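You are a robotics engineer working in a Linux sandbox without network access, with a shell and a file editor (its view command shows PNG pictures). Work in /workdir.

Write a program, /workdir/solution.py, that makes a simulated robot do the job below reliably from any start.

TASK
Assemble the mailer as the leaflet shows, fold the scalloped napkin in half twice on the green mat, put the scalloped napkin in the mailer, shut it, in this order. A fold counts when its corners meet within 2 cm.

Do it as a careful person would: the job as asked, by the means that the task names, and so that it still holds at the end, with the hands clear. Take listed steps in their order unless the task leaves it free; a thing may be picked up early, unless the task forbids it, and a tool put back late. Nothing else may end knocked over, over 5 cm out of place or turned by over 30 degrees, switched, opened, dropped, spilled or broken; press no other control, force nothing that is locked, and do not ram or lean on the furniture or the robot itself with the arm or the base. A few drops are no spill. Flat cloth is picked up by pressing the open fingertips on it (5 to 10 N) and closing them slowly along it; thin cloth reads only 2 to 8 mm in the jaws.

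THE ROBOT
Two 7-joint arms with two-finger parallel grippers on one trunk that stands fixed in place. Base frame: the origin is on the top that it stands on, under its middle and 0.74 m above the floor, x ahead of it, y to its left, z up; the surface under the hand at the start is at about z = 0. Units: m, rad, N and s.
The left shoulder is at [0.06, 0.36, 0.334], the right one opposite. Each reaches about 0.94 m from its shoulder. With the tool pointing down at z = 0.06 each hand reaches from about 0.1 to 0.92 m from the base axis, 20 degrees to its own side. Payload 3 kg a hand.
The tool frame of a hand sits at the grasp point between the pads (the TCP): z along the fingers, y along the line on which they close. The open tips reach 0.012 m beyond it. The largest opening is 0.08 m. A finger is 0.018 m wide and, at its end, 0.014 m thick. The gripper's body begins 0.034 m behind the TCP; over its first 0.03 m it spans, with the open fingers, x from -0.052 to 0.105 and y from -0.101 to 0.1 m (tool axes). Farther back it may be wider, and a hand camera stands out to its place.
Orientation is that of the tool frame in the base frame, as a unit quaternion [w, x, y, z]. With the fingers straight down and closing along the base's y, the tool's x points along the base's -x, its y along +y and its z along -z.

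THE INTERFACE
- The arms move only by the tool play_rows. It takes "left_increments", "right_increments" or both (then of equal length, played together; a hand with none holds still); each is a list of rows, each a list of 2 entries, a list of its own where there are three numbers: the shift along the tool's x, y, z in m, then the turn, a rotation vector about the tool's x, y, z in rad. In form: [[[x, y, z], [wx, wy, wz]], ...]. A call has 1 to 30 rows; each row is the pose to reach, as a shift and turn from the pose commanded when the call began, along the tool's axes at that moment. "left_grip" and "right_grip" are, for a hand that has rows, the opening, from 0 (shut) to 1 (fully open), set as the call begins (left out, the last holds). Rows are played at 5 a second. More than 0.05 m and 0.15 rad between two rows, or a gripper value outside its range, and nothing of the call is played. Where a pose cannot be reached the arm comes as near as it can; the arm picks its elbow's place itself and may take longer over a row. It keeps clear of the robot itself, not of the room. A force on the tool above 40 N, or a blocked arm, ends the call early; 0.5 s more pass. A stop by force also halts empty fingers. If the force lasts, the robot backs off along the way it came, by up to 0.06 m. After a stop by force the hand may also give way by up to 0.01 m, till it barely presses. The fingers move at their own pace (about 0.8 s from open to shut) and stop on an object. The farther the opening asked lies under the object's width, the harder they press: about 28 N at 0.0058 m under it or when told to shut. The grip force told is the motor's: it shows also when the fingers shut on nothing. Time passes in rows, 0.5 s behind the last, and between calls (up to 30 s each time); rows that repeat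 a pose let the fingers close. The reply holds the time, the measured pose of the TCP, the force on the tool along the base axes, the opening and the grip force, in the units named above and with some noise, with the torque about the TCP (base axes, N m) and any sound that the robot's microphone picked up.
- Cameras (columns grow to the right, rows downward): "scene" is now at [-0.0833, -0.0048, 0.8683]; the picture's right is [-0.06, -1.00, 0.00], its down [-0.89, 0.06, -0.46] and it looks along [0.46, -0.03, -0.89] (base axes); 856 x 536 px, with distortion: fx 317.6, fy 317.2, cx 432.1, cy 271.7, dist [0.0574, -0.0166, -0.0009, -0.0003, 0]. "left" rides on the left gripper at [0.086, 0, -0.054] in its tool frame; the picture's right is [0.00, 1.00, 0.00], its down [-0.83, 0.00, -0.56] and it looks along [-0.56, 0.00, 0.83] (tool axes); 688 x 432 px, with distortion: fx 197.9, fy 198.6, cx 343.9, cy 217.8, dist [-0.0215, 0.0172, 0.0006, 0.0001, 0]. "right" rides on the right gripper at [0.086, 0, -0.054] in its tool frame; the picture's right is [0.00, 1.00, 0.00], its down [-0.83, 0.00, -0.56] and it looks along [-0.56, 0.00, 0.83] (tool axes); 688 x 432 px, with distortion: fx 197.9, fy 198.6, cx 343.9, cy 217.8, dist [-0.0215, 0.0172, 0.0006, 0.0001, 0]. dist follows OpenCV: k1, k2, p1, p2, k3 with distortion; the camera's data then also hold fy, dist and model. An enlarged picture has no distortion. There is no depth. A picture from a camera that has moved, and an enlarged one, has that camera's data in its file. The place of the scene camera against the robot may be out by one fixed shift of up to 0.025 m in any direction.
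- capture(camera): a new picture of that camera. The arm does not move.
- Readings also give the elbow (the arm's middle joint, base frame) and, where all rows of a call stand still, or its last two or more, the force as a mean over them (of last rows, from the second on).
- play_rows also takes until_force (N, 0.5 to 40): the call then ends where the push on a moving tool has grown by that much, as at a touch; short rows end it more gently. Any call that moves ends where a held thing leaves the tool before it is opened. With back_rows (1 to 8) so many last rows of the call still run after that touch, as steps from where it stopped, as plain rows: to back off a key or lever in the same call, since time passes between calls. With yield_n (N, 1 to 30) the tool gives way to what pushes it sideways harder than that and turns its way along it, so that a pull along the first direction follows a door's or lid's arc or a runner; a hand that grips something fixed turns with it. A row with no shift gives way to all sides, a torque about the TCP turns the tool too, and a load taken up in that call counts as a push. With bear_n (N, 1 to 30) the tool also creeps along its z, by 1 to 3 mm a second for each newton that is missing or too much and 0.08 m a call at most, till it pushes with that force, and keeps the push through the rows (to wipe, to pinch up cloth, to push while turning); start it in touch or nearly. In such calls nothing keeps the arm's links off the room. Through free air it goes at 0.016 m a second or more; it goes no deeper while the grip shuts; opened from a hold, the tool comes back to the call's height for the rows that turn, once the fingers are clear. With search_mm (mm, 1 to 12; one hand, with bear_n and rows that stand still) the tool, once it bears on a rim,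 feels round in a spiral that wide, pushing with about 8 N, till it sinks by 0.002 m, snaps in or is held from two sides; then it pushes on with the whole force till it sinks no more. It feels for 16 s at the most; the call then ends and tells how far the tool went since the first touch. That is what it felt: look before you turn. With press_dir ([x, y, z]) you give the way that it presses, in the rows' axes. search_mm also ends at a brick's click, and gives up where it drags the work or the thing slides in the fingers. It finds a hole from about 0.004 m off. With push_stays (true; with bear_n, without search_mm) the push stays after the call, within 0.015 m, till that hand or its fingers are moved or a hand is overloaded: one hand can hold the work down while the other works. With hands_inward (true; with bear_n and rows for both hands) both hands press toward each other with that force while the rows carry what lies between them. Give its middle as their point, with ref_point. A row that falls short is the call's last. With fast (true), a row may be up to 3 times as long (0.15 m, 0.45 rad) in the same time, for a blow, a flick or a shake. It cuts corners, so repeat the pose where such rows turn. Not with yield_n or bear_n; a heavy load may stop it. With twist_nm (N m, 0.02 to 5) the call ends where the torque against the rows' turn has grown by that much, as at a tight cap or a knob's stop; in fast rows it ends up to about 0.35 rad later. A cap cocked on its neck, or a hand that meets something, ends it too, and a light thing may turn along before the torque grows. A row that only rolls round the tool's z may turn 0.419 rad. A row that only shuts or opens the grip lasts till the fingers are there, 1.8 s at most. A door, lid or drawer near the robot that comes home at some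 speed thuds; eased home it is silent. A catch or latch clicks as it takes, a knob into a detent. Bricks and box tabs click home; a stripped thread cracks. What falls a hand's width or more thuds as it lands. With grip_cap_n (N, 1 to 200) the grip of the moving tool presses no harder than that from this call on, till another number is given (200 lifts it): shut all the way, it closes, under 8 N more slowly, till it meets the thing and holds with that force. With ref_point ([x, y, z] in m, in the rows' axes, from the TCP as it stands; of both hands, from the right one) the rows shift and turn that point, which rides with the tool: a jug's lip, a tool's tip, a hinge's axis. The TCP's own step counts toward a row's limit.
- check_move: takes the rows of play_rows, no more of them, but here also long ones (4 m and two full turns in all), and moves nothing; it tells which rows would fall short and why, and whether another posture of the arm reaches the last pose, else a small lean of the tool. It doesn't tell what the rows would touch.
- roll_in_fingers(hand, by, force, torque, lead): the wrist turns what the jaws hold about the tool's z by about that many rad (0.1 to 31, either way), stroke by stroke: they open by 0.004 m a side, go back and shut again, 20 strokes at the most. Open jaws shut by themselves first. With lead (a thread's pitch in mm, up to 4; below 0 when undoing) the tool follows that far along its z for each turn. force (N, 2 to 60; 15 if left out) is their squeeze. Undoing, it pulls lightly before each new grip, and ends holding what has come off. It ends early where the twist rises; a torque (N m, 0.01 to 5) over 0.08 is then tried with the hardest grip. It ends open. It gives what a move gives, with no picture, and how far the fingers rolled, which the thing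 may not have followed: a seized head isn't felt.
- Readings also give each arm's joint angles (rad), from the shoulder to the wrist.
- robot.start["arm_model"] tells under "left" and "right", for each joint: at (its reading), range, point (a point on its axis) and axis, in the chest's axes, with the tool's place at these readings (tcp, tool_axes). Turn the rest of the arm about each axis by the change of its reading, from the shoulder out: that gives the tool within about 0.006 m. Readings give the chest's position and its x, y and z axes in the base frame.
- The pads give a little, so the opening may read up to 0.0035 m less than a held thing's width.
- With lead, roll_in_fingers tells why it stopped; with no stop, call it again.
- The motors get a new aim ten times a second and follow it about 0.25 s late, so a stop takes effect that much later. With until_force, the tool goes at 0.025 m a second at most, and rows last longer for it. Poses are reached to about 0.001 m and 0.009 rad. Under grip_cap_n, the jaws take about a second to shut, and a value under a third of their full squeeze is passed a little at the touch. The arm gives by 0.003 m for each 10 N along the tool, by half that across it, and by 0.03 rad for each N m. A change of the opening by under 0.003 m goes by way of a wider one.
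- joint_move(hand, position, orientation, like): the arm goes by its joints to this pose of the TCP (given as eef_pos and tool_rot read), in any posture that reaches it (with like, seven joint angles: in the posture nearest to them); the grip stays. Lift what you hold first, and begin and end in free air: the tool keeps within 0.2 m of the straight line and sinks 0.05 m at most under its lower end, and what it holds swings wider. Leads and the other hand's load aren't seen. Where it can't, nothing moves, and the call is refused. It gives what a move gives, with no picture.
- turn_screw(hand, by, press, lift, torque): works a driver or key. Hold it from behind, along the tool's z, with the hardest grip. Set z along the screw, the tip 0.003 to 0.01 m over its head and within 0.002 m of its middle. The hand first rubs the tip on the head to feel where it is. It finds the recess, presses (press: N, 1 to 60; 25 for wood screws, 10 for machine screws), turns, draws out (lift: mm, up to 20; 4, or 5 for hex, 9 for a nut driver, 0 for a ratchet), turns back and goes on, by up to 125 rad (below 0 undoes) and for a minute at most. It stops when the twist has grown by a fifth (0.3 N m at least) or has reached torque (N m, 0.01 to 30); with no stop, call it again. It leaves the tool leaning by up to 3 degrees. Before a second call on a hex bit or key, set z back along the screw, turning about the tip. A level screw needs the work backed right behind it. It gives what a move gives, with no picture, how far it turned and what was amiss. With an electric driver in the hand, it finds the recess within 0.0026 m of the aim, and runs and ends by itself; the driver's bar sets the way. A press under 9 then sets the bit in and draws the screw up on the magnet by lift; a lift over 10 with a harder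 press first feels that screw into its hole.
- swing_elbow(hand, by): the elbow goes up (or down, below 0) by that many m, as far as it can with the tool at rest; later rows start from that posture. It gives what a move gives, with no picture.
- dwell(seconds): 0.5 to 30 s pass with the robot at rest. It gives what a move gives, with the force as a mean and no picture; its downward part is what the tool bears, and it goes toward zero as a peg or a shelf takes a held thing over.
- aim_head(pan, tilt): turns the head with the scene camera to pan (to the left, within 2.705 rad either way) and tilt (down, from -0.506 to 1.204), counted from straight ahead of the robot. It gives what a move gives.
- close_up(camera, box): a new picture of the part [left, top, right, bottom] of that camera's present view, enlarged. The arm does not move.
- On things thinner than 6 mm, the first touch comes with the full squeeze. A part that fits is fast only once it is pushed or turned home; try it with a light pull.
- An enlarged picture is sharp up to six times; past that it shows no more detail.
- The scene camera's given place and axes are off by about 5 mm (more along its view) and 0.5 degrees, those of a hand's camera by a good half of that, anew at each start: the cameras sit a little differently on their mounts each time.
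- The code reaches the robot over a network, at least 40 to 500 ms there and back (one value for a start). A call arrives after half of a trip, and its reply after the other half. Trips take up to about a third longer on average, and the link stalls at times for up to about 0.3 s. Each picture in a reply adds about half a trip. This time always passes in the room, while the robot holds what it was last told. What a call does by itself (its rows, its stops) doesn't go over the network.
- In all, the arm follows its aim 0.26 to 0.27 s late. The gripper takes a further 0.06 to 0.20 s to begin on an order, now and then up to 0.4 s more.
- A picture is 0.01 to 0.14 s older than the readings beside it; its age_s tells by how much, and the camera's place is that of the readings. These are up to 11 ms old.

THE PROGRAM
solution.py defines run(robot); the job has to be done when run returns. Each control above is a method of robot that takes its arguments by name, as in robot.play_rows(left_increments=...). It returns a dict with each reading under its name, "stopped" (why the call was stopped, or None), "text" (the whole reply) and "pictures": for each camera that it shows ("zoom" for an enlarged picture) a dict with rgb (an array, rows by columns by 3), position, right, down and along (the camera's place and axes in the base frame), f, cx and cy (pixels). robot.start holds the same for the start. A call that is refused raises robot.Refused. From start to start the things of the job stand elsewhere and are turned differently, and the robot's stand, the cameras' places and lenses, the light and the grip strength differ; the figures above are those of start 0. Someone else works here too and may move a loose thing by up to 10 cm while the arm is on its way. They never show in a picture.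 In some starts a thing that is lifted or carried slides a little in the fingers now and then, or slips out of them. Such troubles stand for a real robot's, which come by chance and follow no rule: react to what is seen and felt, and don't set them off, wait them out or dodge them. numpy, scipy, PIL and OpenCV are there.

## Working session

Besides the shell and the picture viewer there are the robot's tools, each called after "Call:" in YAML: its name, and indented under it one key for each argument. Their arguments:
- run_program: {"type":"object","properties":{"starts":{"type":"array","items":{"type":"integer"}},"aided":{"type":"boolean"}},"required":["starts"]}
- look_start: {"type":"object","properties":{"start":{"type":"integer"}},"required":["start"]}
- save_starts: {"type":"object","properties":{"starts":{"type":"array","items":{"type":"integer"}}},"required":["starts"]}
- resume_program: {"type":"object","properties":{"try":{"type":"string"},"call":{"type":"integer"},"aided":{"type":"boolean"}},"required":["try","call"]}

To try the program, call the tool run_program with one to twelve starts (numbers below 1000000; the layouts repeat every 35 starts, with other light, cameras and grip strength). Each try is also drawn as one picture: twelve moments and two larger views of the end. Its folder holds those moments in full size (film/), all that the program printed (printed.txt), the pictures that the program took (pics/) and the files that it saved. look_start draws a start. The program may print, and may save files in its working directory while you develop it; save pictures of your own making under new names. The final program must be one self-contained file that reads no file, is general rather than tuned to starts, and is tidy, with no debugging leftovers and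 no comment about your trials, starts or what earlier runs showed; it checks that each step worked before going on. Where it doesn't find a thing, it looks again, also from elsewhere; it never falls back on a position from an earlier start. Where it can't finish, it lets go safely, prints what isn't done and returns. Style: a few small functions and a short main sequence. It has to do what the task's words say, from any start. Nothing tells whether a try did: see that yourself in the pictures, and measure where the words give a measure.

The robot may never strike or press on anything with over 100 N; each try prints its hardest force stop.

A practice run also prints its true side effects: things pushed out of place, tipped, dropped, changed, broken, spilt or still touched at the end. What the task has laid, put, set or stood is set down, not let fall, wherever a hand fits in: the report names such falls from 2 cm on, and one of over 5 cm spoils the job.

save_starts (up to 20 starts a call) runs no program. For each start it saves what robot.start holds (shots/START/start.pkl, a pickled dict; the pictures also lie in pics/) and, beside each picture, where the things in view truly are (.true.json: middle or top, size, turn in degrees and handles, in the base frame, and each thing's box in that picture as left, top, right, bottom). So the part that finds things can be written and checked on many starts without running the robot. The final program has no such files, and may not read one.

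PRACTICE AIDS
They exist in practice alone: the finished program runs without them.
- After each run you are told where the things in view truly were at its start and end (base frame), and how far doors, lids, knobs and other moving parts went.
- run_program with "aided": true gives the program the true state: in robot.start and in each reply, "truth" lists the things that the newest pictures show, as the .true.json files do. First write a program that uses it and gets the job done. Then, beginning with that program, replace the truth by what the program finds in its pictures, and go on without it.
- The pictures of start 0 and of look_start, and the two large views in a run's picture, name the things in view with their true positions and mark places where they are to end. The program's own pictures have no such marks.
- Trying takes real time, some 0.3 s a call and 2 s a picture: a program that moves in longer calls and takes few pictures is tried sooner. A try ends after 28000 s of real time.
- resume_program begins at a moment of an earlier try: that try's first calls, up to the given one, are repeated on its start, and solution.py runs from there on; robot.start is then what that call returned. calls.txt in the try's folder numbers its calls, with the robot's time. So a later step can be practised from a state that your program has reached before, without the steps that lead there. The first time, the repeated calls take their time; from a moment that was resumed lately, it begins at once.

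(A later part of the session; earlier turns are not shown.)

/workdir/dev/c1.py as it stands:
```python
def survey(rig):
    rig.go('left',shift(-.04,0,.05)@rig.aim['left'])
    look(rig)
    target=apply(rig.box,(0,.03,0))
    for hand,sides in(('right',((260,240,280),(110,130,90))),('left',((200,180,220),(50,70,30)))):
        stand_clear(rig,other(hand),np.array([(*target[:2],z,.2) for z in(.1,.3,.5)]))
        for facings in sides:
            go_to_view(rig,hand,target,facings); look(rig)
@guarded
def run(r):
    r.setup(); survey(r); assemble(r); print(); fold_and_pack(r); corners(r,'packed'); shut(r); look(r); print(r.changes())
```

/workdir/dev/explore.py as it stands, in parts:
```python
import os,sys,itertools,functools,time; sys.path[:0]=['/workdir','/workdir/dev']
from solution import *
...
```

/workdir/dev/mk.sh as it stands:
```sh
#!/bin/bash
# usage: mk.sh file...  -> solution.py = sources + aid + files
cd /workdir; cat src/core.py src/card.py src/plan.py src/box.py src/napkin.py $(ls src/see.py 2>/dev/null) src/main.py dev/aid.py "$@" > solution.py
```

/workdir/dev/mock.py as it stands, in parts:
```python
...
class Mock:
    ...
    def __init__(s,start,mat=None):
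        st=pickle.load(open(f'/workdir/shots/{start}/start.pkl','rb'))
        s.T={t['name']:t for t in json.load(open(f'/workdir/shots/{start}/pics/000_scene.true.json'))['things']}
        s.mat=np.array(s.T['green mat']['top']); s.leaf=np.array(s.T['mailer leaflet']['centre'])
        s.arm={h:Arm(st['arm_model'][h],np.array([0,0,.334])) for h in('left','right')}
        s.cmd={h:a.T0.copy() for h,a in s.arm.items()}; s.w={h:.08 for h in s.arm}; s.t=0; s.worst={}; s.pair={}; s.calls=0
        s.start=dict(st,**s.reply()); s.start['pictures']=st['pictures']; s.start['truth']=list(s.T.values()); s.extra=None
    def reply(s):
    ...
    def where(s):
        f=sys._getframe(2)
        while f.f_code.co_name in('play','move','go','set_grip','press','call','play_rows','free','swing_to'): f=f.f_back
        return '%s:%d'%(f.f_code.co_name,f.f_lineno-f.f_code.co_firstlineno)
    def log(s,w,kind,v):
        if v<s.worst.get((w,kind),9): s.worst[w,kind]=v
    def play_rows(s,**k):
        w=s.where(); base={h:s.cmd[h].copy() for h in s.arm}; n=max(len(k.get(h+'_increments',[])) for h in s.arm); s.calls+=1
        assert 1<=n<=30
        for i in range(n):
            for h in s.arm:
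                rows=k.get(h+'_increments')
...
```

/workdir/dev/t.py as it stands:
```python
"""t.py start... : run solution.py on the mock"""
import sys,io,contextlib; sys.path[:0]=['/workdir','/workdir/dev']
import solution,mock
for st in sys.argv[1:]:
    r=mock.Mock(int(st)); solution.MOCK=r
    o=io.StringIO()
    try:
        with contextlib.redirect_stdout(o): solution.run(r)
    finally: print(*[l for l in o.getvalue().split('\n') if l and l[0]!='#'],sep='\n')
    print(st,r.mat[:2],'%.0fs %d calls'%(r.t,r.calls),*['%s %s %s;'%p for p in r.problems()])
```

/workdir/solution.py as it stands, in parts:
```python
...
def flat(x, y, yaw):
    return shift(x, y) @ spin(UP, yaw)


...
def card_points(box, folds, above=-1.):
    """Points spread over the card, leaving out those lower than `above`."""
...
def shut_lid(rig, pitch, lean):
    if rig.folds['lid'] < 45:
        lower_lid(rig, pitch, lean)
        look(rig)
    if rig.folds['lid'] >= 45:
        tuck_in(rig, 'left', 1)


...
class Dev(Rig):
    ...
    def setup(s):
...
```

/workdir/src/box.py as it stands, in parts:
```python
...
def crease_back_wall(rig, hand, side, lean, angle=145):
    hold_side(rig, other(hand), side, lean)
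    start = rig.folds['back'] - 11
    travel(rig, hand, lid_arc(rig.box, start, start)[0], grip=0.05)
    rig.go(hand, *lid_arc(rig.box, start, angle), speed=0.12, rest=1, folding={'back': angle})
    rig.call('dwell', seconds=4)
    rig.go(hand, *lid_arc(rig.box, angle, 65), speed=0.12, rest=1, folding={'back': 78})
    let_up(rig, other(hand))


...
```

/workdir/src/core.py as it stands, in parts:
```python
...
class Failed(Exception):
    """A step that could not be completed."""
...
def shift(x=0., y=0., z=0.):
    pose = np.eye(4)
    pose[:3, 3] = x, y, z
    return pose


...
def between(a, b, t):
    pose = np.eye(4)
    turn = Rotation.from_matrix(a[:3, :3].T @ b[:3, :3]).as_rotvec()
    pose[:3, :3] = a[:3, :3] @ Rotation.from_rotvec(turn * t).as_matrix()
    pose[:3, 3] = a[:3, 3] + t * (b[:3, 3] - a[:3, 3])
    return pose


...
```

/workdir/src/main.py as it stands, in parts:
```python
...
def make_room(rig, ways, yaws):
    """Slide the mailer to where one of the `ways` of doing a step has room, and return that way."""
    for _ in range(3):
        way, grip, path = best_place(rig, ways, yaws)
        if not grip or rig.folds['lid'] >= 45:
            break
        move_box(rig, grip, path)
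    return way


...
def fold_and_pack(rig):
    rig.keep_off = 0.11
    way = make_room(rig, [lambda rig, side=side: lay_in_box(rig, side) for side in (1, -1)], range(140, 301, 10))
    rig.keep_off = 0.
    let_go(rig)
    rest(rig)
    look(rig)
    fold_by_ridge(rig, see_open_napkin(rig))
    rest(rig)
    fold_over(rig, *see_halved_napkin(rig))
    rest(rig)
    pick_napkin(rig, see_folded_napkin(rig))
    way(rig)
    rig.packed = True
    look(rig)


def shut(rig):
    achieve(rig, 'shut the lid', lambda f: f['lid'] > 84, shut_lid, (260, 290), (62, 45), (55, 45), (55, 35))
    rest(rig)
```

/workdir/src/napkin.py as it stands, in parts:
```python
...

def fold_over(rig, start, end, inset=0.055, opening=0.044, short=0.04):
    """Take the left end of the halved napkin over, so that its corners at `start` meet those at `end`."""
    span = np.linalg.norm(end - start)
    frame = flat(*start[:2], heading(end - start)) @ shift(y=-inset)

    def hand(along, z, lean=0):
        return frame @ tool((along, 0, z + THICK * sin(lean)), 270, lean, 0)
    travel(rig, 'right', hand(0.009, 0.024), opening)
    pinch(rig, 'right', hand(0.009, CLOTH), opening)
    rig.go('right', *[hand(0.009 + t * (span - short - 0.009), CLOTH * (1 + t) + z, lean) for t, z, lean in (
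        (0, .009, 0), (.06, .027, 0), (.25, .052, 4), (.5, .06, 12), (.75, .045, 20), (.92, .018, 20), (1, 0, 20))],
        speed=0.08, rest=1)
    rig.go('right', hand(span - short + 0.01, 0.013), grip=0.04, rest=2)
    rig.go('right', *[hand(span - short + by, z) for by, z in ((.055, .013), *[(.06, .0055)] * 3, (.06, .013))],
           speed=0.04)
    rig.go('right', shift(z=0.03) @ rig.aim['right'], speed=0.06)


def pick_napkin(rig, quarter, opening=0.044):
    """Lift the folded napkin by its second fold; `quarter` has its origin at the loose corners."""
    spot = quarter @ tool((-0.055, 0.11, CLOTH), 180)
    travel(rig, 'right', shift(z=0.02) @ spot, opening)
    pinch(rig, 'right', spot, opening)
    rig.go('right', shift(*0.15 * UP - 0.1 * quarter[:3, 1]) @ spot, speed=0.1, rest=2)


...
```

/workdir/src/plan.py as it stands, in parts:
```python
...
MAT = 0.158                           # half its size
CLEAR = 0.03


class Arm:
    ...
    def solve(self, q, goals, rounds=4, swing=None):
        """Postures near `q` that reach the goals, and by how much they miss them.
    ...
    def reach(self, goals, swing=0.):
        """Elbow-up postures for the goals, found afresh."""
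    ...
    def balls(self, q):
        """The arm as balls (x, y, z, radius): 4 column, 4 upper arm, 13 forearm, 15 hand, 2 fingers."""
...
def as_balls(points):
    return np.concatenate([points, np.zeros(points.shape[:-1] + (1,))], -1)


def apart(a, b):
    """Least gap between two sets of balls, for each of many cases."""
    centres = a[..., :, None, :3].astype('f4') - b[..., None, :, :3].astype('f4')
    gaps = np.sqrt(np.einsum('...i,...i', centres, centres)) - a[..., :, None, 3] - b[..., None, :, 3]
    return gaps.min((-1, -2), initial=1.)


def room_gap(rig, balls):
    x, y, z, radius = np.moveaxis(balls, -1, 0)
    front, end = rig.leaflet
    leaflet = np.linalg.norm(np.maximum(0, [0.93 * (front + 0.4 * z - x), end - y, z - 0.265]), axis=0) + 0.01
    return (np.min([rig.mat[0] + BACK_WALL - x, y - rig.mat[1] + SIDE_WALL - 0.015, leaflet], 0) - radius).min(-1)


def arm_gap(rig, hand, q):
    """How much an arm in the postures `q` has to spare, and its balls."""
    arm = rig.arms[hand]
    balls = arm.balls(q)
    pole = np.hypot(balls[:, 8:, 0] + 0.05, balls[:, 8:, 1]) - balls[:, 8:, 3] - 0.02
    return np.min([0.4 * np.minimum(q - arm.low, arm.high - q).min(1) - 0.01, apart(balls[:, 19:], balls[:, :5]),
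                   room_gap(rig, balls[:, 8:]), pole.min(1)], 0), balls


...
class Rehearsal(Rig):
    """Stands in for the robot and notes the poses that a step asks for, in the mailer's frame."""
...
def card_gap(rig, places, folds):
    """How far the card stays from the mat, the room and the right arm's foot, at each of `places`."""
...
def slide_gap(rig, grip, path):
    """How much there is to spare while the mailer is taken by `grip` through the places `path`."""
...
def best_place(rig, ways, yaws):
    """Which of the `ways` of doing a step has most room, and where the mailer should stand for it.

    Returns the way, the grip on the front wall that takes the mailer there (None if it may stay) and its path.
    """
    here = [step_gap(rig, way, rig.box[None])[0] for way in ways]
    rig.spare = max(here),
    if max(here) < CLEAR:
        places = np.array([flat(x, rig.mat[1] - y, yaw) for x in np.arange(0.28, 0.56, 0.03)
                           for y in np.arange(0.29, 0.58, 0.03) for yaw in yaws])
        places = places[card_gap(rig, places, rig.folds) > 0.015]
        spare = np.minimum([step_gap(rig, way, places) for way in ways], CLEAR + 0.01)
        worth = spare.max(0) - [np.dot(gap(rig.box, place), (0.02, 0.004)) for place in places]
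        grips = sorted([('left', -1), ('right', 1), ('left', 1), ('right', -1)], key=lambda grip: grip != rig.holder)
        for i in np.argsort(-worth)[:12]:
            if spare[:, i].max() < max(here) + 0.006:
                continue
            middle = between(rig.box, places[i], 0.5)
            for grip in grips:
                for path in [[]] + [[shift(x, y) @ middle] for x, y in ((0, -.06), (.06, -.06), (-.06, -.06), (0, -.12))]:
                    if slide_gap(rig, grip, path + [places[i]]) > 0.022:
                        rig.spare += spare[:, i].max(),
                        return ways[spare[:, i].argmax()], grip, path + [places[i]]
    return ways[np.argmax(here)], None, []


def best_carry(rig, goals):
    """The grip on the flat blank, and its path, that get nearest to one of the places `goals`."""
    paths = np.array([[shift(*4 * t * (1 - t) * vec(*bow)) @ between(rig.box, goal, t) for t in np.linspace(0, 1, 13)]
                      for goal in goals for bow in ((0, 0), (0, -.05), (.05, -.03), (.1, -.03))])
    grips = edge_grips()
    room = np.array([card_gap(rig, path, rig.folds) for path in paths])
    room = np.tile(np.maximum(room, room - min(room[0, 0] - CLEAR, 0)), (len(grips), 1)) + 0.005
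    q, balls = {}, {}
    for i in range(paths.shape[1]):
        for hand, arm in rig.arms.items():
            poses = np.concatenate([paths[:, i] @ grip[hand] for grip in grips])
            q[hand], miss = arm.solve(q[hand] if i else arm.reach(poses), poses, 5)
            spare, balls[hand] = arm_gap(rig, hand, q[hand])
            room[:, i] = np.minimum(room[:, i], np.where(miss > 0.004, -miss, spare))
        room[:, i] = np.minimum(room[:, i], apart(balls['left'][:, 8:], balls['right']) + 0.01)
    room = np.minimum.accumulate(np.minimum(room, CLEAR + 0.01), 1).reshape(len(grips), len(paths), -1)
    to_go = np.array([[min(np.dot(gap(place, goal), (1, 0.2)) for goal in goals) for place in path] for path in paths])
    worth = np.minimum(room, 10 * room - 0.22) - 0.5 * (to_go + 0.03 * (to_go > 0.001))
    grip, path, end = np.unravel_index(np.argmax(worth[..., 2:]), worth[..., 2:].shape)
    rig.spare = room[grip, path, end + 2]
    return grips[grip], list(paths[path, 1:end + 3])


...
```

```bash
cd /workdir; python3 - <<'E'
import re
s=open('src/plan.py').read()
s=s.replace("""    pole = np.hypot(balls[:, 8:, 0] + 0.05, balls[:, 8:, 1]) - balls[:, 8:, 3] - 0.02
    return np.min([0.4 * np.minimum(q - arm.low, arm.high - q).min(1) - 0.01, apart(balls[:, 19:], balls[:, :5]),
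                   room_gap(rig, balls[:, 8:]), pole.min(1)], 0), balls""","""    pole = np.hypot(balls[:, 8:, 0] + 0.05, balls[:, 8:, 1]) - balls[:, 8:, 3] - 0.02
    bend = q[:, 3] - STRETCHED
    return np.min([0.4 * np.minimum(q - arm.low, arm.high - q).min(1) - 0.01, 0.09 * bend * abs(bend) + 0.014,
                   apart(balls[:, 19:], balls[:, :5]), room_gap(rig, balls[:, 8:]), pole.min(1)], 0), balls""")
s=s.replace("CLEAR = 0.03\n","CLEAR = 0.03\nSTRETCHED = 0.467                     # elbow angle of an arm at its full length\n")
open('src/plan.py','w').write(s)
E
dev/mk.sh dev/c1.py; cat > /tmp/g.py <<'E'
import sys; sys.path[:0]=['/workdir','/workdir/dev']
import solution as S,mock,numpy as np
st=int(sys.argv[1]); r=mock.Mock(st); S.MOCK=r; rig=S.Dev(r); rig.step=''; rig.setup()
rig.folds.update({k:90 for k in rig.folds}); rig.folds.update({'base':0,'front':86,'back':86,'lid':10,'tuck':58,('wing',1):60,('wing',-1):60}); rig.packed=True
def parts(step,place):
    trial=S.Rehearsal(rig); step(trial); out={}; q={}; balls={}; places=place[None]
    def put(k,v): out[k]=min(out.get(k,9),float(np.min(v)))
    put('card',S.card_gap(rig,places,rig.folds))
    for hand,pose,afresh,folds in trial.moments:
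        arm,goals=rig.arms[hand],places@pose
        q[hand],miss=arm.solve(arm.reach(goals,rig.swing[hand]) if afresh else q[hand],goals,5); b=balls[hand]=arm.balls(q[hand]); h=hand[0]
        put(h+'miss',np.where(miss>.004,-miss,1)); m=np.minimum(q[hand]-arm.low,arm.high-q[hand])[0]; put(h+'j%d'%(m.argmin()+1),.4*m.min()-.01)
        put(h+'self',S.apart(b[:,19:],b[:,:5])); put(h+'room',S.room_gap(rig,b[:,8:])); put(h+'pole',np.hypot(b[:,8:,0]+.05,b[:,8:,1])-b[:,8:,3]-.02)
        bend=q[hand][:,3]-.467; put(h+'str',.09*bend*abs(bend)+.014)
        links=np.concatenate([some[:,8:21] for some in balls.values()],1); links[...,:3]=(links[...,:3]-places[:,None,:3,3])@places[:,:3,:3]
        put('lcard',S.apart(links,S.as_balls(S.card_points(np.eye(4),folds,.1)))+.02)
        if len(balls)==2: put('arms',S.apart(balls['left'][:,8:],balls['right'])+.015)
    return ' '.join('%s=%.0f'%(k,v*1000) for k,v in sorted(out.items(),key=lambda kv:kv[1])[:4])
for var in [(62,45),(55,45),(55,35),(45,35)]:
  for x,y,yaw in [(.34,.32,280),(.37,.32,280),(.37,.29,280),(.37,.29,270),(.34,.29,270),(.31,.29,280),(.34,.35,270)]:
    print(var,x,y,yaw,parts(lambda r:S.shut_lid(r,*var),S.flat(x,rig.mat[1]-y,yaw)))
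E
python3 /tmp/g.py 12
```

```text
(62, 45) 0.34 0.32 280 lmiss=-6 lj5=12 rj4=31 arms=43
(62, 45) 0.37 0.32 280 lmiss=-5 arms=43 lj5=52 lpole=59
(62, 45) 0.37 0.29 280 arms=43 card=50 rj4=66 lpole=69
(62, 45) 0.37 0.29 270 rj4=27 lroom=38 arms=43 card=64
(62, 45) 0.34 0.29 270 rmiss=-9 rj4=-2 arms=43 rself=45
(62, 45) 0.31 0.29 280 lj5=-2 rj4=-0 lpole=29 arms=43
(62, 45) 0.34 0.35 270 rmiss=-13 rj4=-2 arms=43 rself=46
(55, 45) 0.34 0.32 280 lmiss=-24 lj5=-2 rj4=18 arms=43
(55, 45) 0.37 0.32 280 lmiss=-14 lj5=-2 arms=43 rj4=51
(55, 45) 0.37 0.29 280 lmiss=-15 lj5=-1 arms=43 card=50
(55, 45) 0.37 0.29 270 lmiss=-5 rj4=14 arms=43 lroom=54
(55, 45) 0.34 0.29 270 rmiss=-31 lmiss=-5 rj4=-2 arms=43
(55, 45) 0.31 0.29 280 lmiss=-39 rmiss=-17 rj4=-2 lj5=-2
(55, 45) 0.34 0.35 270 rmiss=-34 lmiss=-13 rj4=-2 arms=43
(55, 35) 0.34 0.32 280 lmiss=-40 lj5=-2 rj4=1 arms=43
(55, 35) 0.37 0.32 280 lmiss=-49 lj5=-2 rj4=35 arms=43
(55, 35) 0.37 0.29 280 lmiss=-56 lj5=-2 rj4=42 arms=43
(55, 35) 0.37 0.29 270 lmiss=-21 rj4=4 arms=43 lroom=50
(55, 35) 0.34 0.29 270 rmiss=-50 lmiss=-29 rj4=-2 arms=43
(55, 35) 0.31 0.29 280 lmiss=-69 rmiss=-37 rj4=-2 lj5=-2
(55, 35) 0.34 0.35 270 rmiss=-62 lmiss=-45 rj4=-2 arms=43
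(45, 35) 0.34 0.32 280 lmiss=-54 rmiss=-19 rj4=-2 lj5=-2
(45, 35) 0.37 0.32 280 lmiss=-37 lj5=-2 rj4=20 arms=43
(45, 35) 0.37 0.29 280 lmiss=-38 lj5=-2 rj4=29 arms=43
(45, 35) 0.37 0.29 270 lmiss=-86 rmiss=-11 rj4=-2 lj5=-2
(45, 35) 0.34 0.29 270 lmiss=-84 rmiss=-58 rj4=-2 lj5=-2
(45, 35) 0.31 0.29 280 lmiss=-76 rmiss=-68 rj4=-2 lj5=-2
(45, 35) 0.34 0.35 270 rmiss=-93 lmiss=-49 rj4=-2 lj5=-2
```

```bash
cd /workdir; cat >> /tmp/g.py <<'E'
print()
for var in [(68,45),(68,52),(62,52),(75,45)]:
  for x,y,yaw in [(.34,.32,280),(.37,.32,280),(.37,.29,280),(.37,.32,270),(.34,.29,270),(.31,.29,280),(.34,.35,270)]:
    print(var,x,y,yaw,parts(lambda r:S.shut_lid(r,*var),S.flat(x,rig.mat[1]-y,yaw)))
rig.box=S.flat(.40,rig.mat[1]-.41,160); goal=S.flat(.37,rig.mat[1]-.29,280); middle=S.between(rig.box,goal,.5)
for grip in [('left', -1), ('right', 1), ('left', 1), ('right', -1)]:
    print(grip,[round(S.slide_gap(rig,grip,path+[goal]),3) for path in [[]] + [[S.shift(x, y) @ middle] for x, y in ((0, -.06), (.06, -.06), (-.06, -.06), (0, -.12))]])
E
python3 /tmp/g.py 12 | tail -34
```

```text
(45, 35) 0.34 0.35 270 rmiss=-93 lmiss=-49 rj4=-2 lj5=-2

(68, 45) 0.34 0.32 280 rj4=43 arms=43 lpole=50 lj5=78
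(68, 45) 0.37 0.32 280 arms=43 lpole=59 rroom=63 rj4=76
(68, 45) 0.37 0.29 280 arms=43 card=50 rroom=63 lpole=69
(68, 45) 0.37 0.32 270 lroom=21 rj4=35 arms=43 rself=75
(68, 45) 0.34 0.29 270 rj4=5 arms=43 lroom=49 rself=51
(68, 45) 0.31 0.29 280 rj4=12 lpole=29 arms=43 card=50
(68, 45) 0.34 0.35 270 rj4=2 arms=43 rself=49 lroom=49
(68, 52) 0.34 0.32 280 arms=43 lpole=50 rj4=57 lj5=71
(68, 52) 0.37 0.32 280 arms=43 lpole=59 rj7=80 card=80
(68, 52) 0.37 0.29 280 arms=43 card=50 lpole=69 rj7=79
(68, 52) 0.37 0.32 270 lroom=39 arms=43 rj4=45 rself=79
(68, 52) 0.34 0.29 270 rj4=13 arms=43 rself=52 card=64
(68, 52) 0.31 0.29 280 rj4=24 lpole=29 arms=43 card=50
(68, 52) 0.34 0.35 270 rj4=16 arms=43 rself=56 lpole=61
(62, 52) 0.34 0.32 280 lj5=22 arms=43 rj4=46 lpole=50
(62, 52) 0.37 0.32 280 arms=43 lj5=57 lpole=59 rj4=79
(62, 52) 0.37 0.29 280 arms=43 card=50 lpole=69 rj4=78
(62, 52) 0.37 0.32 270 rj4=34 arms=43 lroom=52 rself=70
(62, 52) 0.34 0.29 270 rj4=3 arms=43 rself=44 card=64
(62, 52) 0.31 0.29 280 lj5=7 rj4=13 lpole=29 arms=43
(62, 52) 0.34 0.35 270 rj4=5 arms=43 rself=46 lpole=61
(75, 45) 0.34 0.32 280 arms=43 lpole=50 rj4=59 card=80
(75, 45) 0.37 0.32 280 arms=43 rroom=54 lpole=59 lroom=62
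(75, 45) 0.37 0.29 280 arms=43 card=50 rroom=54 lroom=62
(75, 45) 0.37 0.32 270 lroom=5 arms=43 rj4=49 rj7=79
(75, 45) 0.34 0.29 270 rj4=19 lroom=33 arms=43 rself=62
(75, 45) 0.31 0.29 280 rj4=27 lpole=29 arms=43 card=50
(75, 45) 0.34 0.35 270 rj4=18 lroom=33 arms=43 lpole=61
('left', -1) [np.float64(0.055), np.float64(0.055), np.float64(0.055), np.float64(0.055), np.float64(0.055)]
('right', 1) [np.float64(-0.042), np.float64(-0.074), np.float64(-0.025), np.float64(-0.122), np.float64(-0.108)]
('left', 1) [np.float64(-0.074), np.float64(-0.074), np.float64(-0.074), np.float64(-0.074), np.float64(-0.074)]
('right', -1) [np.float64(0.047), np.float64(0.047), np.float64(0.047), np.float64(0.047), np.float64(0.047)]
```

```bash
cd /workdir; python3 - <<'E'
s=open('src/main.py').read()
s=s.replace("(62, 45), (55, 45), (55, 35))","(62, 45), (68, 45), (66, 52))")
open('src/main.py','w').write(s)
s=open('src/box.py').read()
s=s.replace("folding={'back': 78})","folding={'back': 78, 'lid': 8})")
open('src/box.py','w').write(s)
E
dev/mk.sh dev/c1.py; (python3 dev/t.py 12 4 > /tmp/m1.txt &) ; python3 dev/t.py 0 22 > /tmp/m2.txt; sleep 8; cat /tmp/m1.txt /tmp/m2.txt | grep -v 'None \[\]'
```

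```text
== raise_back_wall () [-0.073  0.04 ] ('left', 1) [(0.4, -0.44, 200)]
     route spare left 0.007 approach [ 0.433 -0.249  0.14 ]
== crease_back_wall ('right', 1, 18) [-0.052  0.04 ] ('left', -1) [(0.4, -0.32, 170)]
== fold_ears ('right', 1) [-0.299  0.038] ('left', -1) [(0.46, -0.45, 200), (0.52, -0.47, 230)]
== fold_ears ('left', -1) [-0.126  0.04 ] ('left', -1) [(0.49, -0.41, 310)]
     route spare left 0.005 stand_clear [0.33  0.05  0.212]
== close_side ('left', -1) [0.006 0.028] ('right', 1) [(0.43, -0.44, 280)]
== close_side ('right', 1) [-0.002  0.035] ('right', 1) [(0.46, -0.38, 260)]
     route spare right 0.011 stand_clear [ 0.42  -0.47   0.312]
== fold_wing ('right', 1, 38) [-0.018  0.04 ] ('left', -1) [(0.46, -0.41, 270)]
== fold_wing ('right', -1, 45) [-0.085  0.04 ] ('left', -1) [(0.43, -0.44, 205), (0.4, -0.35, 140)]
== fold_tuck ('right', -1, 15, 180) [0.007 0.04 ] ('left', 1) [(0.37, -0.38, 140)]
== pack -1 [-0.027  0.037] ('left', 1) [(0.49, -0.5, 150)]
== shut_lid (66, 52) [-0.42  0.04] ('right', -1) [(0.37, -0.35, 270)]
 M=(413,-335,2,133,0)
stops
0 [0.37 0.08] 884s 357 calls travel:12 r pole -0.004; travel:12 arms bulge/base 0.008; travel:13 arms body/bulge 0.014; travel:10 r joint4 0.025; travel:10 r pole -0.004; travel:10 arms bulge/base 0.008; travel:12 l pole -0.005; travel:13 l leaflet 0.016; travel:5 l leaflet -0.005; travel:10 l leaflet 0.006; travel:10 l pole -0.001; walk_edge_up:16 arms bulge/bulge 0.009; take_front_wall:8 l leaflet -0.007; take_front_wall:10 l leaflet -0.003; take_front_wall:11 l leaflet 0.004; grasp:1 l leaflet 0.004; slide_box:2 l reach -0.004; slide_box:2 l leaflet 0.004; slide_box:2 l pole 0.005; let_go:3 l reach -0.004; let_go:3 l leaflet 0.004; let_go:3 l pole 0.005; release:1 l reach -0.004; release:1 l leaflet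 0.004; release:1 l pole -0.002; release:1 arms bulge/base 0.02; release:2 l reach -0.012; release:2 l leaflet 0.002; release:2 l pole -0.005; release:2 arms bulge/base 0.01; raise_back_wall:7 arms body/bulge 0.009; raise_back_wall:9 arms body/bulge 0.009; fold_ear:20 arms bulge/fore 0.0; fold_ear:22 arms bulge/fore -0.0; fold_ear:20 l leaflet 0.019; close_side:27 arms wrist/j6 0.013; close_side:29 arms wrist/j6 0.018; release:2 r joint4 0.034; fold_wing:8 r joint5 0.02; fold_wing:8 r joint7 0.037; tuck_in:12 arms body/bulge 0.014; tuck_in:14 l pole 0.008; tuck_in:15 l pole 0.004;
== raise_back_wall () [-0.034  0.04 ] ('left', -1) [(0.37, -0.38, 220)]
== crease_back_wall ('right', 1, 18) [0.013 0.039] ('right', 1) [(0.4, -0.32, 180)]
== fold_ears ('right', 1) [-0.006  0.04 ] ('right', 1) [(0.43, -0.38, 270)]
     route spare right -0.007 fold_ear [ 0.554 -0.287  0.024]
== fold_ears ('left', -1) [-0.017  0.04 ] ('left', -1) [(0.43, -0.38, 300)]
== close_side ('left', -1) [-0.013  0.028] ('right', 1) [(0.4, -0.41, 280)]
== close_side ('right', 1) [0.025 0.035] ('right', 1) [(0.4, -0.38, 280)]
== fold_wing ('right', 1, 38) [-0.035  0.04 ] ('left', -1) [(0.4, -0.41, 300)]
== fold_wing ('right', -1, 38) [-0.084  0.04 ] ('left', -1) [(0.4, -0.38, 160)]
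== fold_tuck ('right', -1, 15, 180) [0.021 0.04 ] ('left', 1) [(0.37, -0.38, 150)]
== pack -1 [-0.034  0.037] ('left', 1) [(0.43, -0.41, 190)]
     route spare right -0.005 stand_clear [ 0.52  -0.27   0.312]
== shut_lid (66, 52) [-0.201  0.04 ] ('left', -1) [(0.4, -0.35, 280)]
     route spare right 0.002 stand_clear [ 0.52  -0.27   0.312]
 M=(241,-179,2,216,0)
stops
22 [0.37 0.28] 905s 370 calls travel:12 r backwall 0.005; travel:12 r table -0.036; travel:12 r leaflet -0.006; travel:12 r pole -0.017; travel:12 arms body/bulge 0.015; travel:13 r reach -0.027; travel:13 r pole -0.023; travel:13 arms body/bulge 0.015; travel:10 r joint4 0.037; walk_edge_up:16 arms bulge/bulge 0.018; slide_box:2 r joint7 0.042; fold_ear:20 r pole -0.027; fold_ear:20 arms bulge/bulge -0.002; fold_ear:22 r pole -0.027; fold_ear:22 arms bulge/bulge -0.002; fold_ear:23 r pole -0.017; close_side:27 arms wrist/j6 0.013; close_side:29 arms wrist/j6 0.018; fold_wing:8 r reach -0.002; fold_wing:8 r joint5 0.02; pinch:3 r reach -0.187; pinch:7 r reach -0.187; pinch:8 r reach -0.181; pinch:13 r reach -0.171; fold_over:9 r reach -0.233; fold_over:9 r joint4 0.02; fold_over:9 r table -0.008; fold_over:9 r leaflet 0.009; fold_over:9 r card 0.003; fold_over:12 r reach -0.196; fold_over:12 r joint4 0.02; fold_over:12 r table -0.028; fold_over:12 r card 0.015; fold_over:13 r reach -0.194; fold_over:13 r joint4 0.02; fold_over:13 r table -0.034; fold_over:15 r reach -0.229; fold_over:15 r joint4 0.02; fold_over:15 r table -0.036; tuck_in:12 arms body/bulge 0.015;
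```

```bash
cd /workdir; sleep 5; cat /tmp/m1.txt | grep -v 'None \[\]' | cut -c1-1500
```

```text
== raise_back_wall () [-0.076  0.04 ] ('left', -1) [(0.43, -0.44, 200)]
== crease_back_wall ('right', 1, 18) [-0.052  0.04 ] ('left', -1) [(0.43, -0.32, 180)]
== fold_ears ('right', 1) [-0.007  0.04 ] ('left', -1) [(0.46, -0.42, 220), (0.49, -0.41, 260)]
== fold_ears ('left', -1) [-0.012  0.04 ] ('left', -1) [(0.49, -0.53, 270)]
== close_side ('left', -1) [0.018 0.028] ('right', 1) [(0.46, -0.5, 260)]
== close_side ('right', 1) [-0.046  0.035] ('right', 1) [(0.46, -0.41, 260)]
     route spare right 0.007 stand_clear [ 0.42  -0.37   0.312]
== fold_wing ('right', 1, 38) [-0.017  0.04 ] ('left', -1) [(0.46, -0.44, 280)]
== fold_wing ('right', -1, 45) [-0.085  0.04 ] ('left', -1) [(0.4, -0.41, 150)]
== pack -1 [-0.034  0.037] ('left', 1) [(0.49, -0.44, 170)]
== shut_lid (66, 52) [-0.301  0.04 ] ('left', -1) [(0.4, -0.35, 280)]
 M=(408,-252,2,174,0)
stops
12 [0.37 0.18] 819s 328 calls travel:12 arms body/bulge 0.015; travel:13 arms body/bulge 0.015; travel:10 r joint4 0.032; travel:12 l leaflet 0.017; travel:13 l leaflet 0.006; travel:10 l leaflet 0.012; travel:5 l leaflet 0.002; take_front_wall:8 l leaflet 0.003; take_front_wall:10 l leaflet 0.009; take_front_wall:11 l leaflet 0.016; grasp:1 l leaflet 0.016; slide_box:2 l leaflet 0.015; let_go:3 l leaflet 0.016; release:1 l leaflet 0.016; release:2 l leaflet 0.012; fold_ear:20 arms wrist/bulge 0.016; fold_ear:22 arms wrist/bulge 0.016; close_side:27 arms bulge/j6 0.013; close_side:29 arms bulge/j6 0.017; fold_wing:8 r joint5 0.02; fold_wing:8 r joint7 0.041; fold_tuck:8 arms wrist/bulge 0.018; fold_tuck:10 arms wrist/bulge 0.018; tuck_in:12 arms body/bulge 0.015; tuck_in:14 l pole 0.019; tuck_in:15 l pole 0.015;
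== raise_back_wall () [0.002 0.04 ] ('left', -1) [(0.4, -0.44, 200)]
== crease_back_wall ('right', 1, 18) [-0.052  0.036] ('left', 1) [(0.43, -0.32, 170)]
== fold_ears ('right', 1) [-0.035  0.031] ('left', 1) [(0.49, -0.47, 230)]
     route spare right 0.004 fold_ear [ 0.305 -0.374  0.029]
== fold_ears ('left', -1) [-0.071  0.04 ] ('right', 1) [(0.43, -0.38, 310)]
     route spare right 0.003 approach [ 0.374 -0.333  0.14 ]
== close_side ('left', -1) [0.018 0.028] ('right', 1) [(0.4, -0.38, 300)]
== close_side ('right', 1) [0.015 0.035] ('right', 1) [(0.46, -0.38, 270)]
     route spare left -0.014 stand_clear [0.33  0.1   0.212]
== fold_wing ('right', 1, 38) [-0.031  0.04 ] ('left', -1) [(0.43, -0.38, 280)]
== fold_wing ('right', -1, 45) [-0.088  0.04 ] ('left', -1) [(0.39, -0.42, 215), (0.34, -0.35, 150)]
== fold_tuck ('right', -1, 15, 180) [0.011 0.04 ] ('left', 1) [(0.34, -0.41, 150)]
== pack -1 [0.018 0.037] ('left', 1) [(0.49, -0.53, 150)]
     route spare right 0.001 stand_clear [ 0.33  -0.53   0.312]
     route spare right -0.009 lower_lid [ 0.33  -0.398  0.185]
     route spare right -0.026 tuck_in [ 0.411 -0.488  0.037]
     route spare right -0.000 stand_clear [ 0.42  -0.42   0.312]
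 M=(274,-280,2,204,0)
stops
4 [0.32 0.13] 978s 412 calls travel:12 r rightwall 0.009; travel:12 r leaflet 0.011; travel:12 r self -0.009; travel:12 arms wrist/bulge -0.024; travel:13 r reach -0.108; travel:13 r joint4 0.02; travel:13 r rightwall 0.002; travel:13 r self -0.028; travel:13 arms wrist/body -0.008; travel:10 r reach -0.679; travel:10 r joint4 0.02; travel:10 r self -0.009; travel:10 arms bulge/base 0.006; travel:12 l backwall 0.001; travel:12 l leaflet -0.017; travel:12 l pole 0.007; travel:13 l reach -0.5; travel:5 l reach -0.5; travel:5 l leaflet 0.01; carry_blank:9 l leaflet 0.003; carry_blank:11 l leaflet 0.001; carry_blank:14 l leaflet 0.003; carry_blank:16 l leaflet 0.004; carry_blank:17 l leaflet 0.01; travel:5 r joint4 0.025; travel:10 l reach -0.625; travel:10 l backwall 0.005; travel:10 l pole 0.007; take_front_wall:8 l pole 0.01; take_front_wall:10 l pole 0.004; take_front_wall:11 l pole 0.001; grasp:1 l pole -0.003; slide_box:2 l leaflet 0.004; slide_box:2 l pole -0.004; raise_back_wall:7 arms body/bulge 0.006; raise_back_wall:9 arms body/bulge 0.007; let_go:3 l leaflet 0.005; release:1 l leaflet 0.005; release:2 l leaflet 0.007; release:2 l pole 0.01; release:2 arms bulge/base 0.006; let_up:1 l reach -0.173; let_up:1 l leaflet 0.003; let_up:2 l reach -0.154; let_up:2 l leaflet 0.005; fold_ear:20 arms wrist/fore -0.002; fold_ear:22 arms wrist/fore -0.002; fold_ear:23 arms wrist/fore 0.015; close_side:27 arms wrist/fore -0.015; close_side:29 arms wrist/fore -0.011; close_side:30 a
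```

```bash
cd /workdir; python3 - <<'E'
s=open('src/napkin.py').read()
a=s.index('def fold_over'); b=s.index('def pick_napkin')
s=s[:a]+s[a:b].replace("'right'","'left'")+s[b:]
open('src/napkin.py','w').write(s)
s=open('dev/mock.py').read()
s=s.replace("""    def log(s,w,kind,v):
""","""    def log(s,w,kind,v):
        if v<(-.01 if 'reach' in kind else -9 if 'joint' in kind else 0) and getattr(s,'said',0)!=(s.calls,kind):
            s.said=(s.calls,kind); f=sys._getframe(1); st=[]
            while f: st.append(f.f_code.co_name); f=f.f_back
            st=[n for n in st[::-1] if n not in('<module>','g','run','call','play','move','go','play_rows','check','<lambda>','achieve','counted','joint_move','assemble')]
            h='right' if kind[0]=='r' else 'left'; s.trace.setdefault((s.calls,kind),'!%d %s %s %.3f %s q%s'%(s.calls,'>'.join(st),kind,v,s.cmd[h][:3,3].round(2),s.arm[h].q.round(1)))
""").replace("s.calls=0\n","s.calls=0; s.trace={}\n")
open('dev/mock.py','w').write(s)
s=open('dev/t.py').read()
s=s[:s.index("    finally")]+"""    finally: print(*[l for l in o.getvalue().split('\\n') if l and l[0]!='#' and 'None []' not in l and (l[0]!='=' or '-v' in sys.argv)],sep='\\n')
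    print(st,r.mat[:2],'%.0fs %d calls'%(r.t,r.calls)); last=None
    for (c,k),v in list(r.trace.items())[:40]:
        key=v.split()[1:4]
        if key!=last: print(v)
        last=key
"""
s=s.replace("for st in sys.argv[1:]:","for st in [a for a in sys.argv[1:] if a!='-v']:")
open('dev/t.py','w').write(s)
E
dev/mk.sh dev/c1.py; (python3 dev/t.py 22 > /tmp/m1.txt &) ; python3 dev/t.py -v 4 > /tmp/m2.txt; sleep 1; cat /tmp/m1.txt /tmp/m2.txt
```

```text
     route spare right -0.007 fold_ear [ 0.554 -0.287  0.024]
     route spare right 0.002 stand_clear [ 0.52  -0.27   0.312]
 M=(241,-179,2,216,0)
stops
22 [0.37 0.28] 904s 371 calls
!124 fold_ears>fold_ear>travel>travel r pole -0.011 [ 0.31 -0.24  0.07] q[-0.9 -0.9  1.7  2.9  1.6  1.1 -2.2]
!125 fold_ears>fold_ear r pole -0.022 [ 0.31 -0.24  0.03] q[-1.1 -0.9  1.9  2.9  1.7  1.  -2.3]
!125 fold_ears>fold_ear arms -0.002 [ 0.34 -0.03  0.03] q[ 0.7  0.5  0.3  2.5  0.5 -0.1 -1.2]
!126 fold_ears>fold_ear r pole -0.027 [ 0.38 -0.16  0.03] q[-1.1 -1.   1.9  2.6  1.6  1.1 -2.1]
!126 fold_ears>fold_ear arms -0.002 [ 0.34 -0.03  0.03] q[ 0.7  0.5  0.3  2.5  0.5 -0.1 -1.2]
!127 fold_ears>fold_ear r pole -0.014 [ 0.39 -0.22  0.06] q[-1.2 -1.   1.8  2.7  1.5  1.1 -2.2]
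!128 fold_ears>fold_ear>travel>travel>swing_to r pole -0.017 [ 0.39 -0.22  0.09] q[-1.1 -1.   1.7  2.7  1.4  1.1 -2.2]
== raise_back_wall () [0.002 0.04 ] ('left', -1) [(0.4, -0.44, 200)]
== crease_back_wall ('right', 1, 18) [-0.052  0.036] ('left', 1) [(0.43, -0.32, 170)]
== fold_ears ('right', 1) [-0.035  0.031] ('left', 1) [(0.49, -0.47, 230)]
     route spare right 0.004 fold_ear [ 0.305 -0.374  0.029]
== fold_ears ('left', -1) [-0.071  0.04 ] ('right', 1) [(0.43, -0.38, 310)]
     route spare right 0.003 approach [ 0.374 -0.333  0.14 ]
== close_side ('left', -1) [0.018 0.028] ('right', 1) [(0.4, -0.38, 300)]
== close_side ('right', 1) [0.015 0.035] ('right', 1) [(0.46, -0.38, 270)]
     route spare left -0.014 stand_clear [0.33  0.1   0.212]
== fold_wing ('right', 1, 38) [-0.031  0.04 ] ('left', -1) [(0.43, -0.38, 280)]
== fold_wing ('right', -1, 45) [-0.088  0.04 ] ('left', -1) [(0.39, -0.42, 215), (0.34, -0.35, 150)]
== fold_tuck ('right', -1, 15, 180) [0.011 0.04 ] ('left', 1) [(0.34, -0.41, 150)]
== pack -1 [0.018 0.037] ('left', 1) [(0.49, -0.53, 150)]
     route spare right 0.001 stand_clear [ 0.33  -0.53   0.312]
     route spare right -0.009 lower_lid [ 0.33  -0.398  0.185]
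     route spare right -0.026 tuck_in [ 0.411 -0.488  0.037]
     route spare right -0.000 stand_clear [ 0.42  -0.42   0.312]
 M=(274,-280,2,204,0)
stops
4 [0.32 0.13] 980s 413 calls
!135 make_room>move_box>take_front_wall>grasp>set_grip l pole -0.001 [ 0.3  -0.25  0.03] q[ 1.7  0.8 -0.4  1.8  0.1  0.5  1.6]
!136 make_room>move_box>slide_box l pole -0.004 [ 0.3  -0.25  0.03] q[ 1.7  0.8 -0.5  1.8  0.1  0.5  1.6]
!180 fold_ears>fold_ear arms -0.001 [ 0.47 -0.23  0.03] q[ 0.9  0.9  0.1  1.6  0.3  0.6 -1.6]
!208 fold_ears>fold_ear arms -0.002 [ 0.35 -0.24  0.03] q[1.1 0.7 0.1 1.9 0.1 0.4 0.1]
!230 close_side arms -0.015 [ 0.32 -0.2   0.05] q[ 1.3  0.7 -0.1  1.9  0.2  0.6  1.6]
!231 close_side arms -0.011 [ 0.32 -0.2   0.05] q[ 1.3  0.6 -0.1  2.   0.2  0.6  1.6]
!232 close_side>set_grip arms -0.007 [ 0.31 -0.19  0.05] q[ 1.3  0.6 -0.1  2.   0.2  0.5  1.6]
!233 close_side>click_home arms -0.007 [ 0.31 -0.19  0.05] q[ 1.3  0.6 -0.1  2.   0.2  0.5  1.6]
!234 close_side arms -0.007 [ 0.31 -0.19  0.05] q[ 1.3  0.6 -0.1  2.   0.2  0.5  1.6]
!235 close_side arms -0.008 [ 0.31 -0.19  0.06] q[ 1.3  0.6 -0.1  2.   0.2  0.6  1.6]
!236 make_room>move_box>stand_clear>travel>travel>swing_to arms -0.024 [ 0.31 -0.19  0.09] q[ 1.3  0.5 -0.2  2.   0.1  0.6  1.6]
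!381 shut>approach>travel>travel l reach -0.053 [ 0.4  -0.23  0.18] q[ 1.1  1.2 -0.1  0.5  0.   2.2 -2.1]
!381 shut>approach>travel>travel arms -0.008 [ 0.44 -0.3   0.18] q[ 1.2  1.2 -0.1  0.5  0.   2.2 -2.1]
!382 shut>shut_lid>lower_lid>travel>travel l reach -0.500 [ 0.57 -0.54  0.19] q[ 1.2  1.2 -0.4  0.5  0.   2.2 -2.6]
!384 shut>shut_lid>lower_lid>travel>travel>swing_to r self -0.009 [ 0.33 -0.53  0.31] q[ 0.  -1.2 -0.9  3.   2.8 -0.  -2.6]
!385 shut>shut_lid>lower_lid>travel>travel r reach -0.047 [ 0.34 -0.47  0.28] q[ 0.  -1.2 -1.   3.   2.8  0.  -2.7]
!385 shut>shut_lid>lower_lid>travel>travel r self -0.009 [ 0.34 -0.47  0.28] q[ 0.  -1.2 -1.   3.   2.8  0.  -2.7]
!386 shut>shut_lid>lower_lid>both l reach -0.497 [ 0.57 -0.54  0.19] q[ 1.2  1.2 -0.4  0.5  0.   2.2 -2.6]
!386 shut>shut_lid>lower_lid>both r reach -0.097 [ 0.33 -0.4   0.19] q[ 0.3 -1.2 -1.8  3.   2.8  0.2 -3.5]
!386 shut>shut_lid>lower_lid>both r self -0.026 [ 0.33 -0.4   0.19] q[ 0.3 -1.2 -1.8  3.   2.8  0.2 -3.5]
!387 shut>shut_lid>lower_lid>both l reach -0.470 [ 0.54 -0.52  0.19] q[ 1.2  1.2 -0.4  0.5  0.   2.2 -2.6]
!387 shut>shut_lid>lower_lid>both r reach -0.033 [ 0.36 -0.42  0.19] q[ 0.5 -1.1 -1.7  3.   2.8  0.3 -3.2]
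!387 shut>shut_lid>lower_lid>both r self -0.017 [ 0.36 -0.42  0.19] q[ 0.5 -1.1 -1.7  3.   2.8  0.3 -3.2]
!387 shut>shut_lid>lower_lid>both arms -0.016 [ 0.55 -0.49  0.18] q[ 1.2  1.2 -0.4  0.5  0.   2.2 -2.6]
!387 shut>shut_lid>lower_lid>both r pole -0.003 [ 0.39 -0.37  0.17] q[-0.8 -1.2  1.8  3.   2.8  0.6 -0.6]
!387 shut>shut_lid>lower_lid>both l leaflet -0.027 [ 0.58 -0.45  0.15] q[ 0.8  1.2 -0.1  0.5  0.   2.2 -2.9]
!387 shut>shut_lid>lower_lid>both l backwall -0.037 [ 0.59 -0.42  0.11] q[ 0.7  1.2 -0.1  0.5  0.1  2.2 -3.2]
!388 shut>shut_lid>lower_lid>both l reach -0.492 [ 0.6  -0.41  0.08] q[ 0.5  1.2  0.7  0.5  0.   2.2 -1.9]
!388 shut>shut_lid>lower_lid>both r pole -0.013 [ 0.43 -0.31  0.08] q[-1.4 -1.   2.4  2.5  2.2 -0.2 -0.6]
!389 shut>shut_lid>lower_lid>both l reach -0.466 [ 0.6  -0.42  0.11] q[ 0.5  1.2  0.7  0.5  0.   2.2 -1.8]
!389 shut>shut_lid>lower_lid>both r pole -0.042 [ 0.42 -0.32  0.11] q[-1.1 -1.1  2.1  2.7  2.4  0.1 -0.5]
!390 shut>shut_lid>lower_lid>both l reach -0.489 [ 0.62 -0.44  0.11] q[ 0.5  1.2  0.7  0.5  0.   2.2 -1.8]
!390 shut>shut_lid>lower_lid>both r pole -0.029 [ 0.4  -0.31  0.11] q[-1.  -1.1  2.1  2.7  2.4  0.  -0.5]
!390 shut>shut_lid>lower_lid>both r reach -0.037 [ 0.36 -0.34  0.15] q[-0.6 -1.2  1.9  3.   2.8  0.4 -0.5]
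!390 shut>shut_lid>lower_lid>both r self -0.003 [ 0.36 -0.34  0.15] q[-0.6 -1.2  1.9  3.   2.8  0.4 -0.5]
!391 shut>shut_lid>tuck_in>travel>travel r reach -0.679 [ 0.35 -0.37  0.21] q[-0.1  0.6  2.8  3.   2.8 -0.6  0.9]
!391 shut>shut_lid>tuck_in>travel>travel r self -0.003 [ 0.35 -0.37  0.21] q[-0.1  0.6  2.8  3.   2.8 -0.6  0.9]
!392 shut>shut_lid>tuck_in>travel>travel>swing_to r self -0.009 [ 0.35 -0.37  0.29] q[-2.8  1.   2.8  3.   2.8 -0.  -2.2]
```

```bash
cd /workdir; python3 - <<'E'
s=open('src/plan.py').read()
a=s.index("        for i in np.argsort(-worth)[:12]:"); b=s.index("def best_carry")
s=s[:a]+"""        better = [i for i in np.argsort(-worth)[:12] if spare[:, i].max() > max(here) + 0.006]
        for share in (1, 0.6, 0.3):
            for i in better:
                end, middle = (between(rig.box, places[i], t) for t in (share, share / 2))
                paths = [[end]] + [[shift(*by) @ middle, end] for by in ((0, -.06), (.06, -.06), (-.06, -.06), (0, -.12))]
                for grip in grips:
                    for path in paths:
                        if slide_gap(rig, grip, path) > 0.024:
                            rig.spare += spare[:, i].max(),
                            return ways[spare[:, i].argmax()], grip, path
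    if max(here) < -0.02:
        raise Failed('there is no room for the hands')
    return ways[np.argmax(here)], None, []


"""+s[b:]
open('src/plan.py','w').write(s)
s=open('src/main.py').read()
s=s.replace("""    for _ in range(3):
        way, grip""","""    for _ in range(4):
        way, grip""").replace("range(140, 301, 10))","range(230, 301, 10))")
open('src/main.py','w').write(s)
E
dev/mk.sh dev/c1.py; (python3 dev/t.py -v 20 > /tmp/m1.txt &) ; python3 dev/t.py -v 4 > /tmp/m2.txt; sleep 3; cat /tmp/m1.txt; grep -v '^!1\|^!2' /tmp/m2.txt | tail -12
```

```text
== raise_back_wall () [0.019 0.036] ('left', -1) [(0.4, -0.41, 210)]
== crease_back_wall ('right', 1, 18) [-0.015  0.039] ('right', -1) [(0.43, -0.38, 150)]
== fold_ears ('right', 1) [-0.315  0.037] ('right', -1) [(0.49, -0.44, 240)]
== fold_ears ('left', -1) [-0.083  0.032] ('left', -1) [(0.48, -0.45, 280), (0.46, -0.35, 320)]
     route spare left 0.009 stand_clear [0.33  0.    0.212]
== close_side ('left', -1) [-0.009  0.028] ('right', 1) [(0.4, -0.38, 290)]
== close_side ('right', 1) [0.016 0.035] ('right', 1) [(0.46, -0.35, 260)]
== fold_wing ('right', 1, 38) [-0.016  0.04 ] ('left', -1) [(0.46, -0.35, 270)]
== fold_wing ('right', -1, 45) [-0.083  0.04 ] ('left', -1) [(0.4, -0.39, 205), (0.34, -0.32, 140)]
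== fold_tuck ('right', -1, 15, 180) [0.018 0.04 ] ('left', 1) [(0.34, -0.35, 140)]
== pack 1 [-0.035  0.04 ] ('right', -1) [(0.49, -0.44, 230)]
== shut_lid (66, 52) [-0.211  0.029] ('left', -1) [(0.37, -0.29, 280)]
 M=(293,-359,2,273,0)
stops
20 [0.32 0.03] 957s 400 calls
!160 approach>let_go>release l pole -0.000 [ 0.34 -0.34  0.06] q[ 1.6  1.  -0.5  1.4  0.3  0.6  0.4]
!161 approach>stand_clear>travel>travel l pole -0.001 [ 0.34 -0.34  0.11] q[ 1.7  0.9 -0.6  1.5  0.3  0.7  0.4]
!316 fold_and_pack>fold_by_ridge>lay arms -0.003 [0.33 0.11 0.06] q[ 0.1  0.2  0.8  2.8  1.2  0.  -1.9]
!317 fold_and_pack>fold_by_ridge>lay arms -0.022 [0.31 0.11 0.02] q[-0.2  0.6  1.   2.8  1.1 -0.3 -2. ]
!318 fold_and_pack>fold_by_ridge>lay arms -0.021 [0.31 0.11 0.03] q[-0.2  0.5  1.   2.8  1.1 -0.3 -1.9]
!375 shut>shut_lid>lower_lid>both l pole -0.016 [ 0.31 -0.17  0.07] q[ 2.2  0.9 -1.   2.3  2.8  0.8 -2.4]
!388 shut>shut_lid>tuck_in l pole -0.004 [ 0.31 -0.28  0.08] q[ 1.7  0.8 -0.5  2.   0.   0.1 -0.1]
stops
4 [0.32 0.13] 1040s 441 calls
!330 fold_and_pack>let_go>release>set_grip l pole -0.001 [ 0.41 -0.28  0.03] q[ 1.7  1.2 -0.8  1.3  0.6  0.9  1.8]
!331 fold_and_pack>let_go>release l pole -0.006 [ 0.4  -0.28  0.05] q[ 1.7  1.2 -0.9  1.3  0.7  1.   1.8]
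!332 fold_and_pack>rest>stand_clear>travel>travel l pole -0.015 [ 0.4  -0.28  0.1 ] q[ 1.8  1.2 -1.   1.4  0.7  1.1  1.7]
!333 fold_and_pack>rest>stand_clear>travel>travel>swing_to l pole -0.017 [ 0.4  -0.28  0.12] q[ 1.8  1.1 -1.   1.4  0.7  1.1  1.7]
!333 fold_and_pack>rest>stand_clear>travel>travel>swing_to l leaflet -0.006 [ 0.4  -0.28  0.12] q[ 1.4  0.7 -0.8  1.6  0.5  1.2  1.2]
!395 shut>make_room>move_box>approach>let_go>release r reach -0.023 [ 0.29 -0.34  0.06] q[-0.2 -0.   0.4  3.   1.5  0.3 -3. ]
!396 shut>make_room>move_box>approach>stand_clear>travel>travel r reach -0.086 [ 0.29 -0.35  0.11] q[-1.  -1.   1.4  3.   1.6  1.3 -2.8]
!396 shut>make_room>move_box>approach>stand_clear>travel>travel r pole -0.025 [ 0.29 -0.35  0.11] q[-1.  -1.   1.4  3.   1.6  1.3 -2.8]
!397 shut>make_room>move_box>approach>stand_clear>travel>travel>swing_to r pole -0.025 [ 0.29 -0.35  0.11] q[-1.  -1.   1.4  3.   1.6  1.3 -2.8]
!416 shut>shut_lid>lower_lid>both l reach -0.021 [ 0.28 -0.07  0.07] q[ 1.8  0.4 -0.6  2.6  2.8  0.8 -3.1]
```

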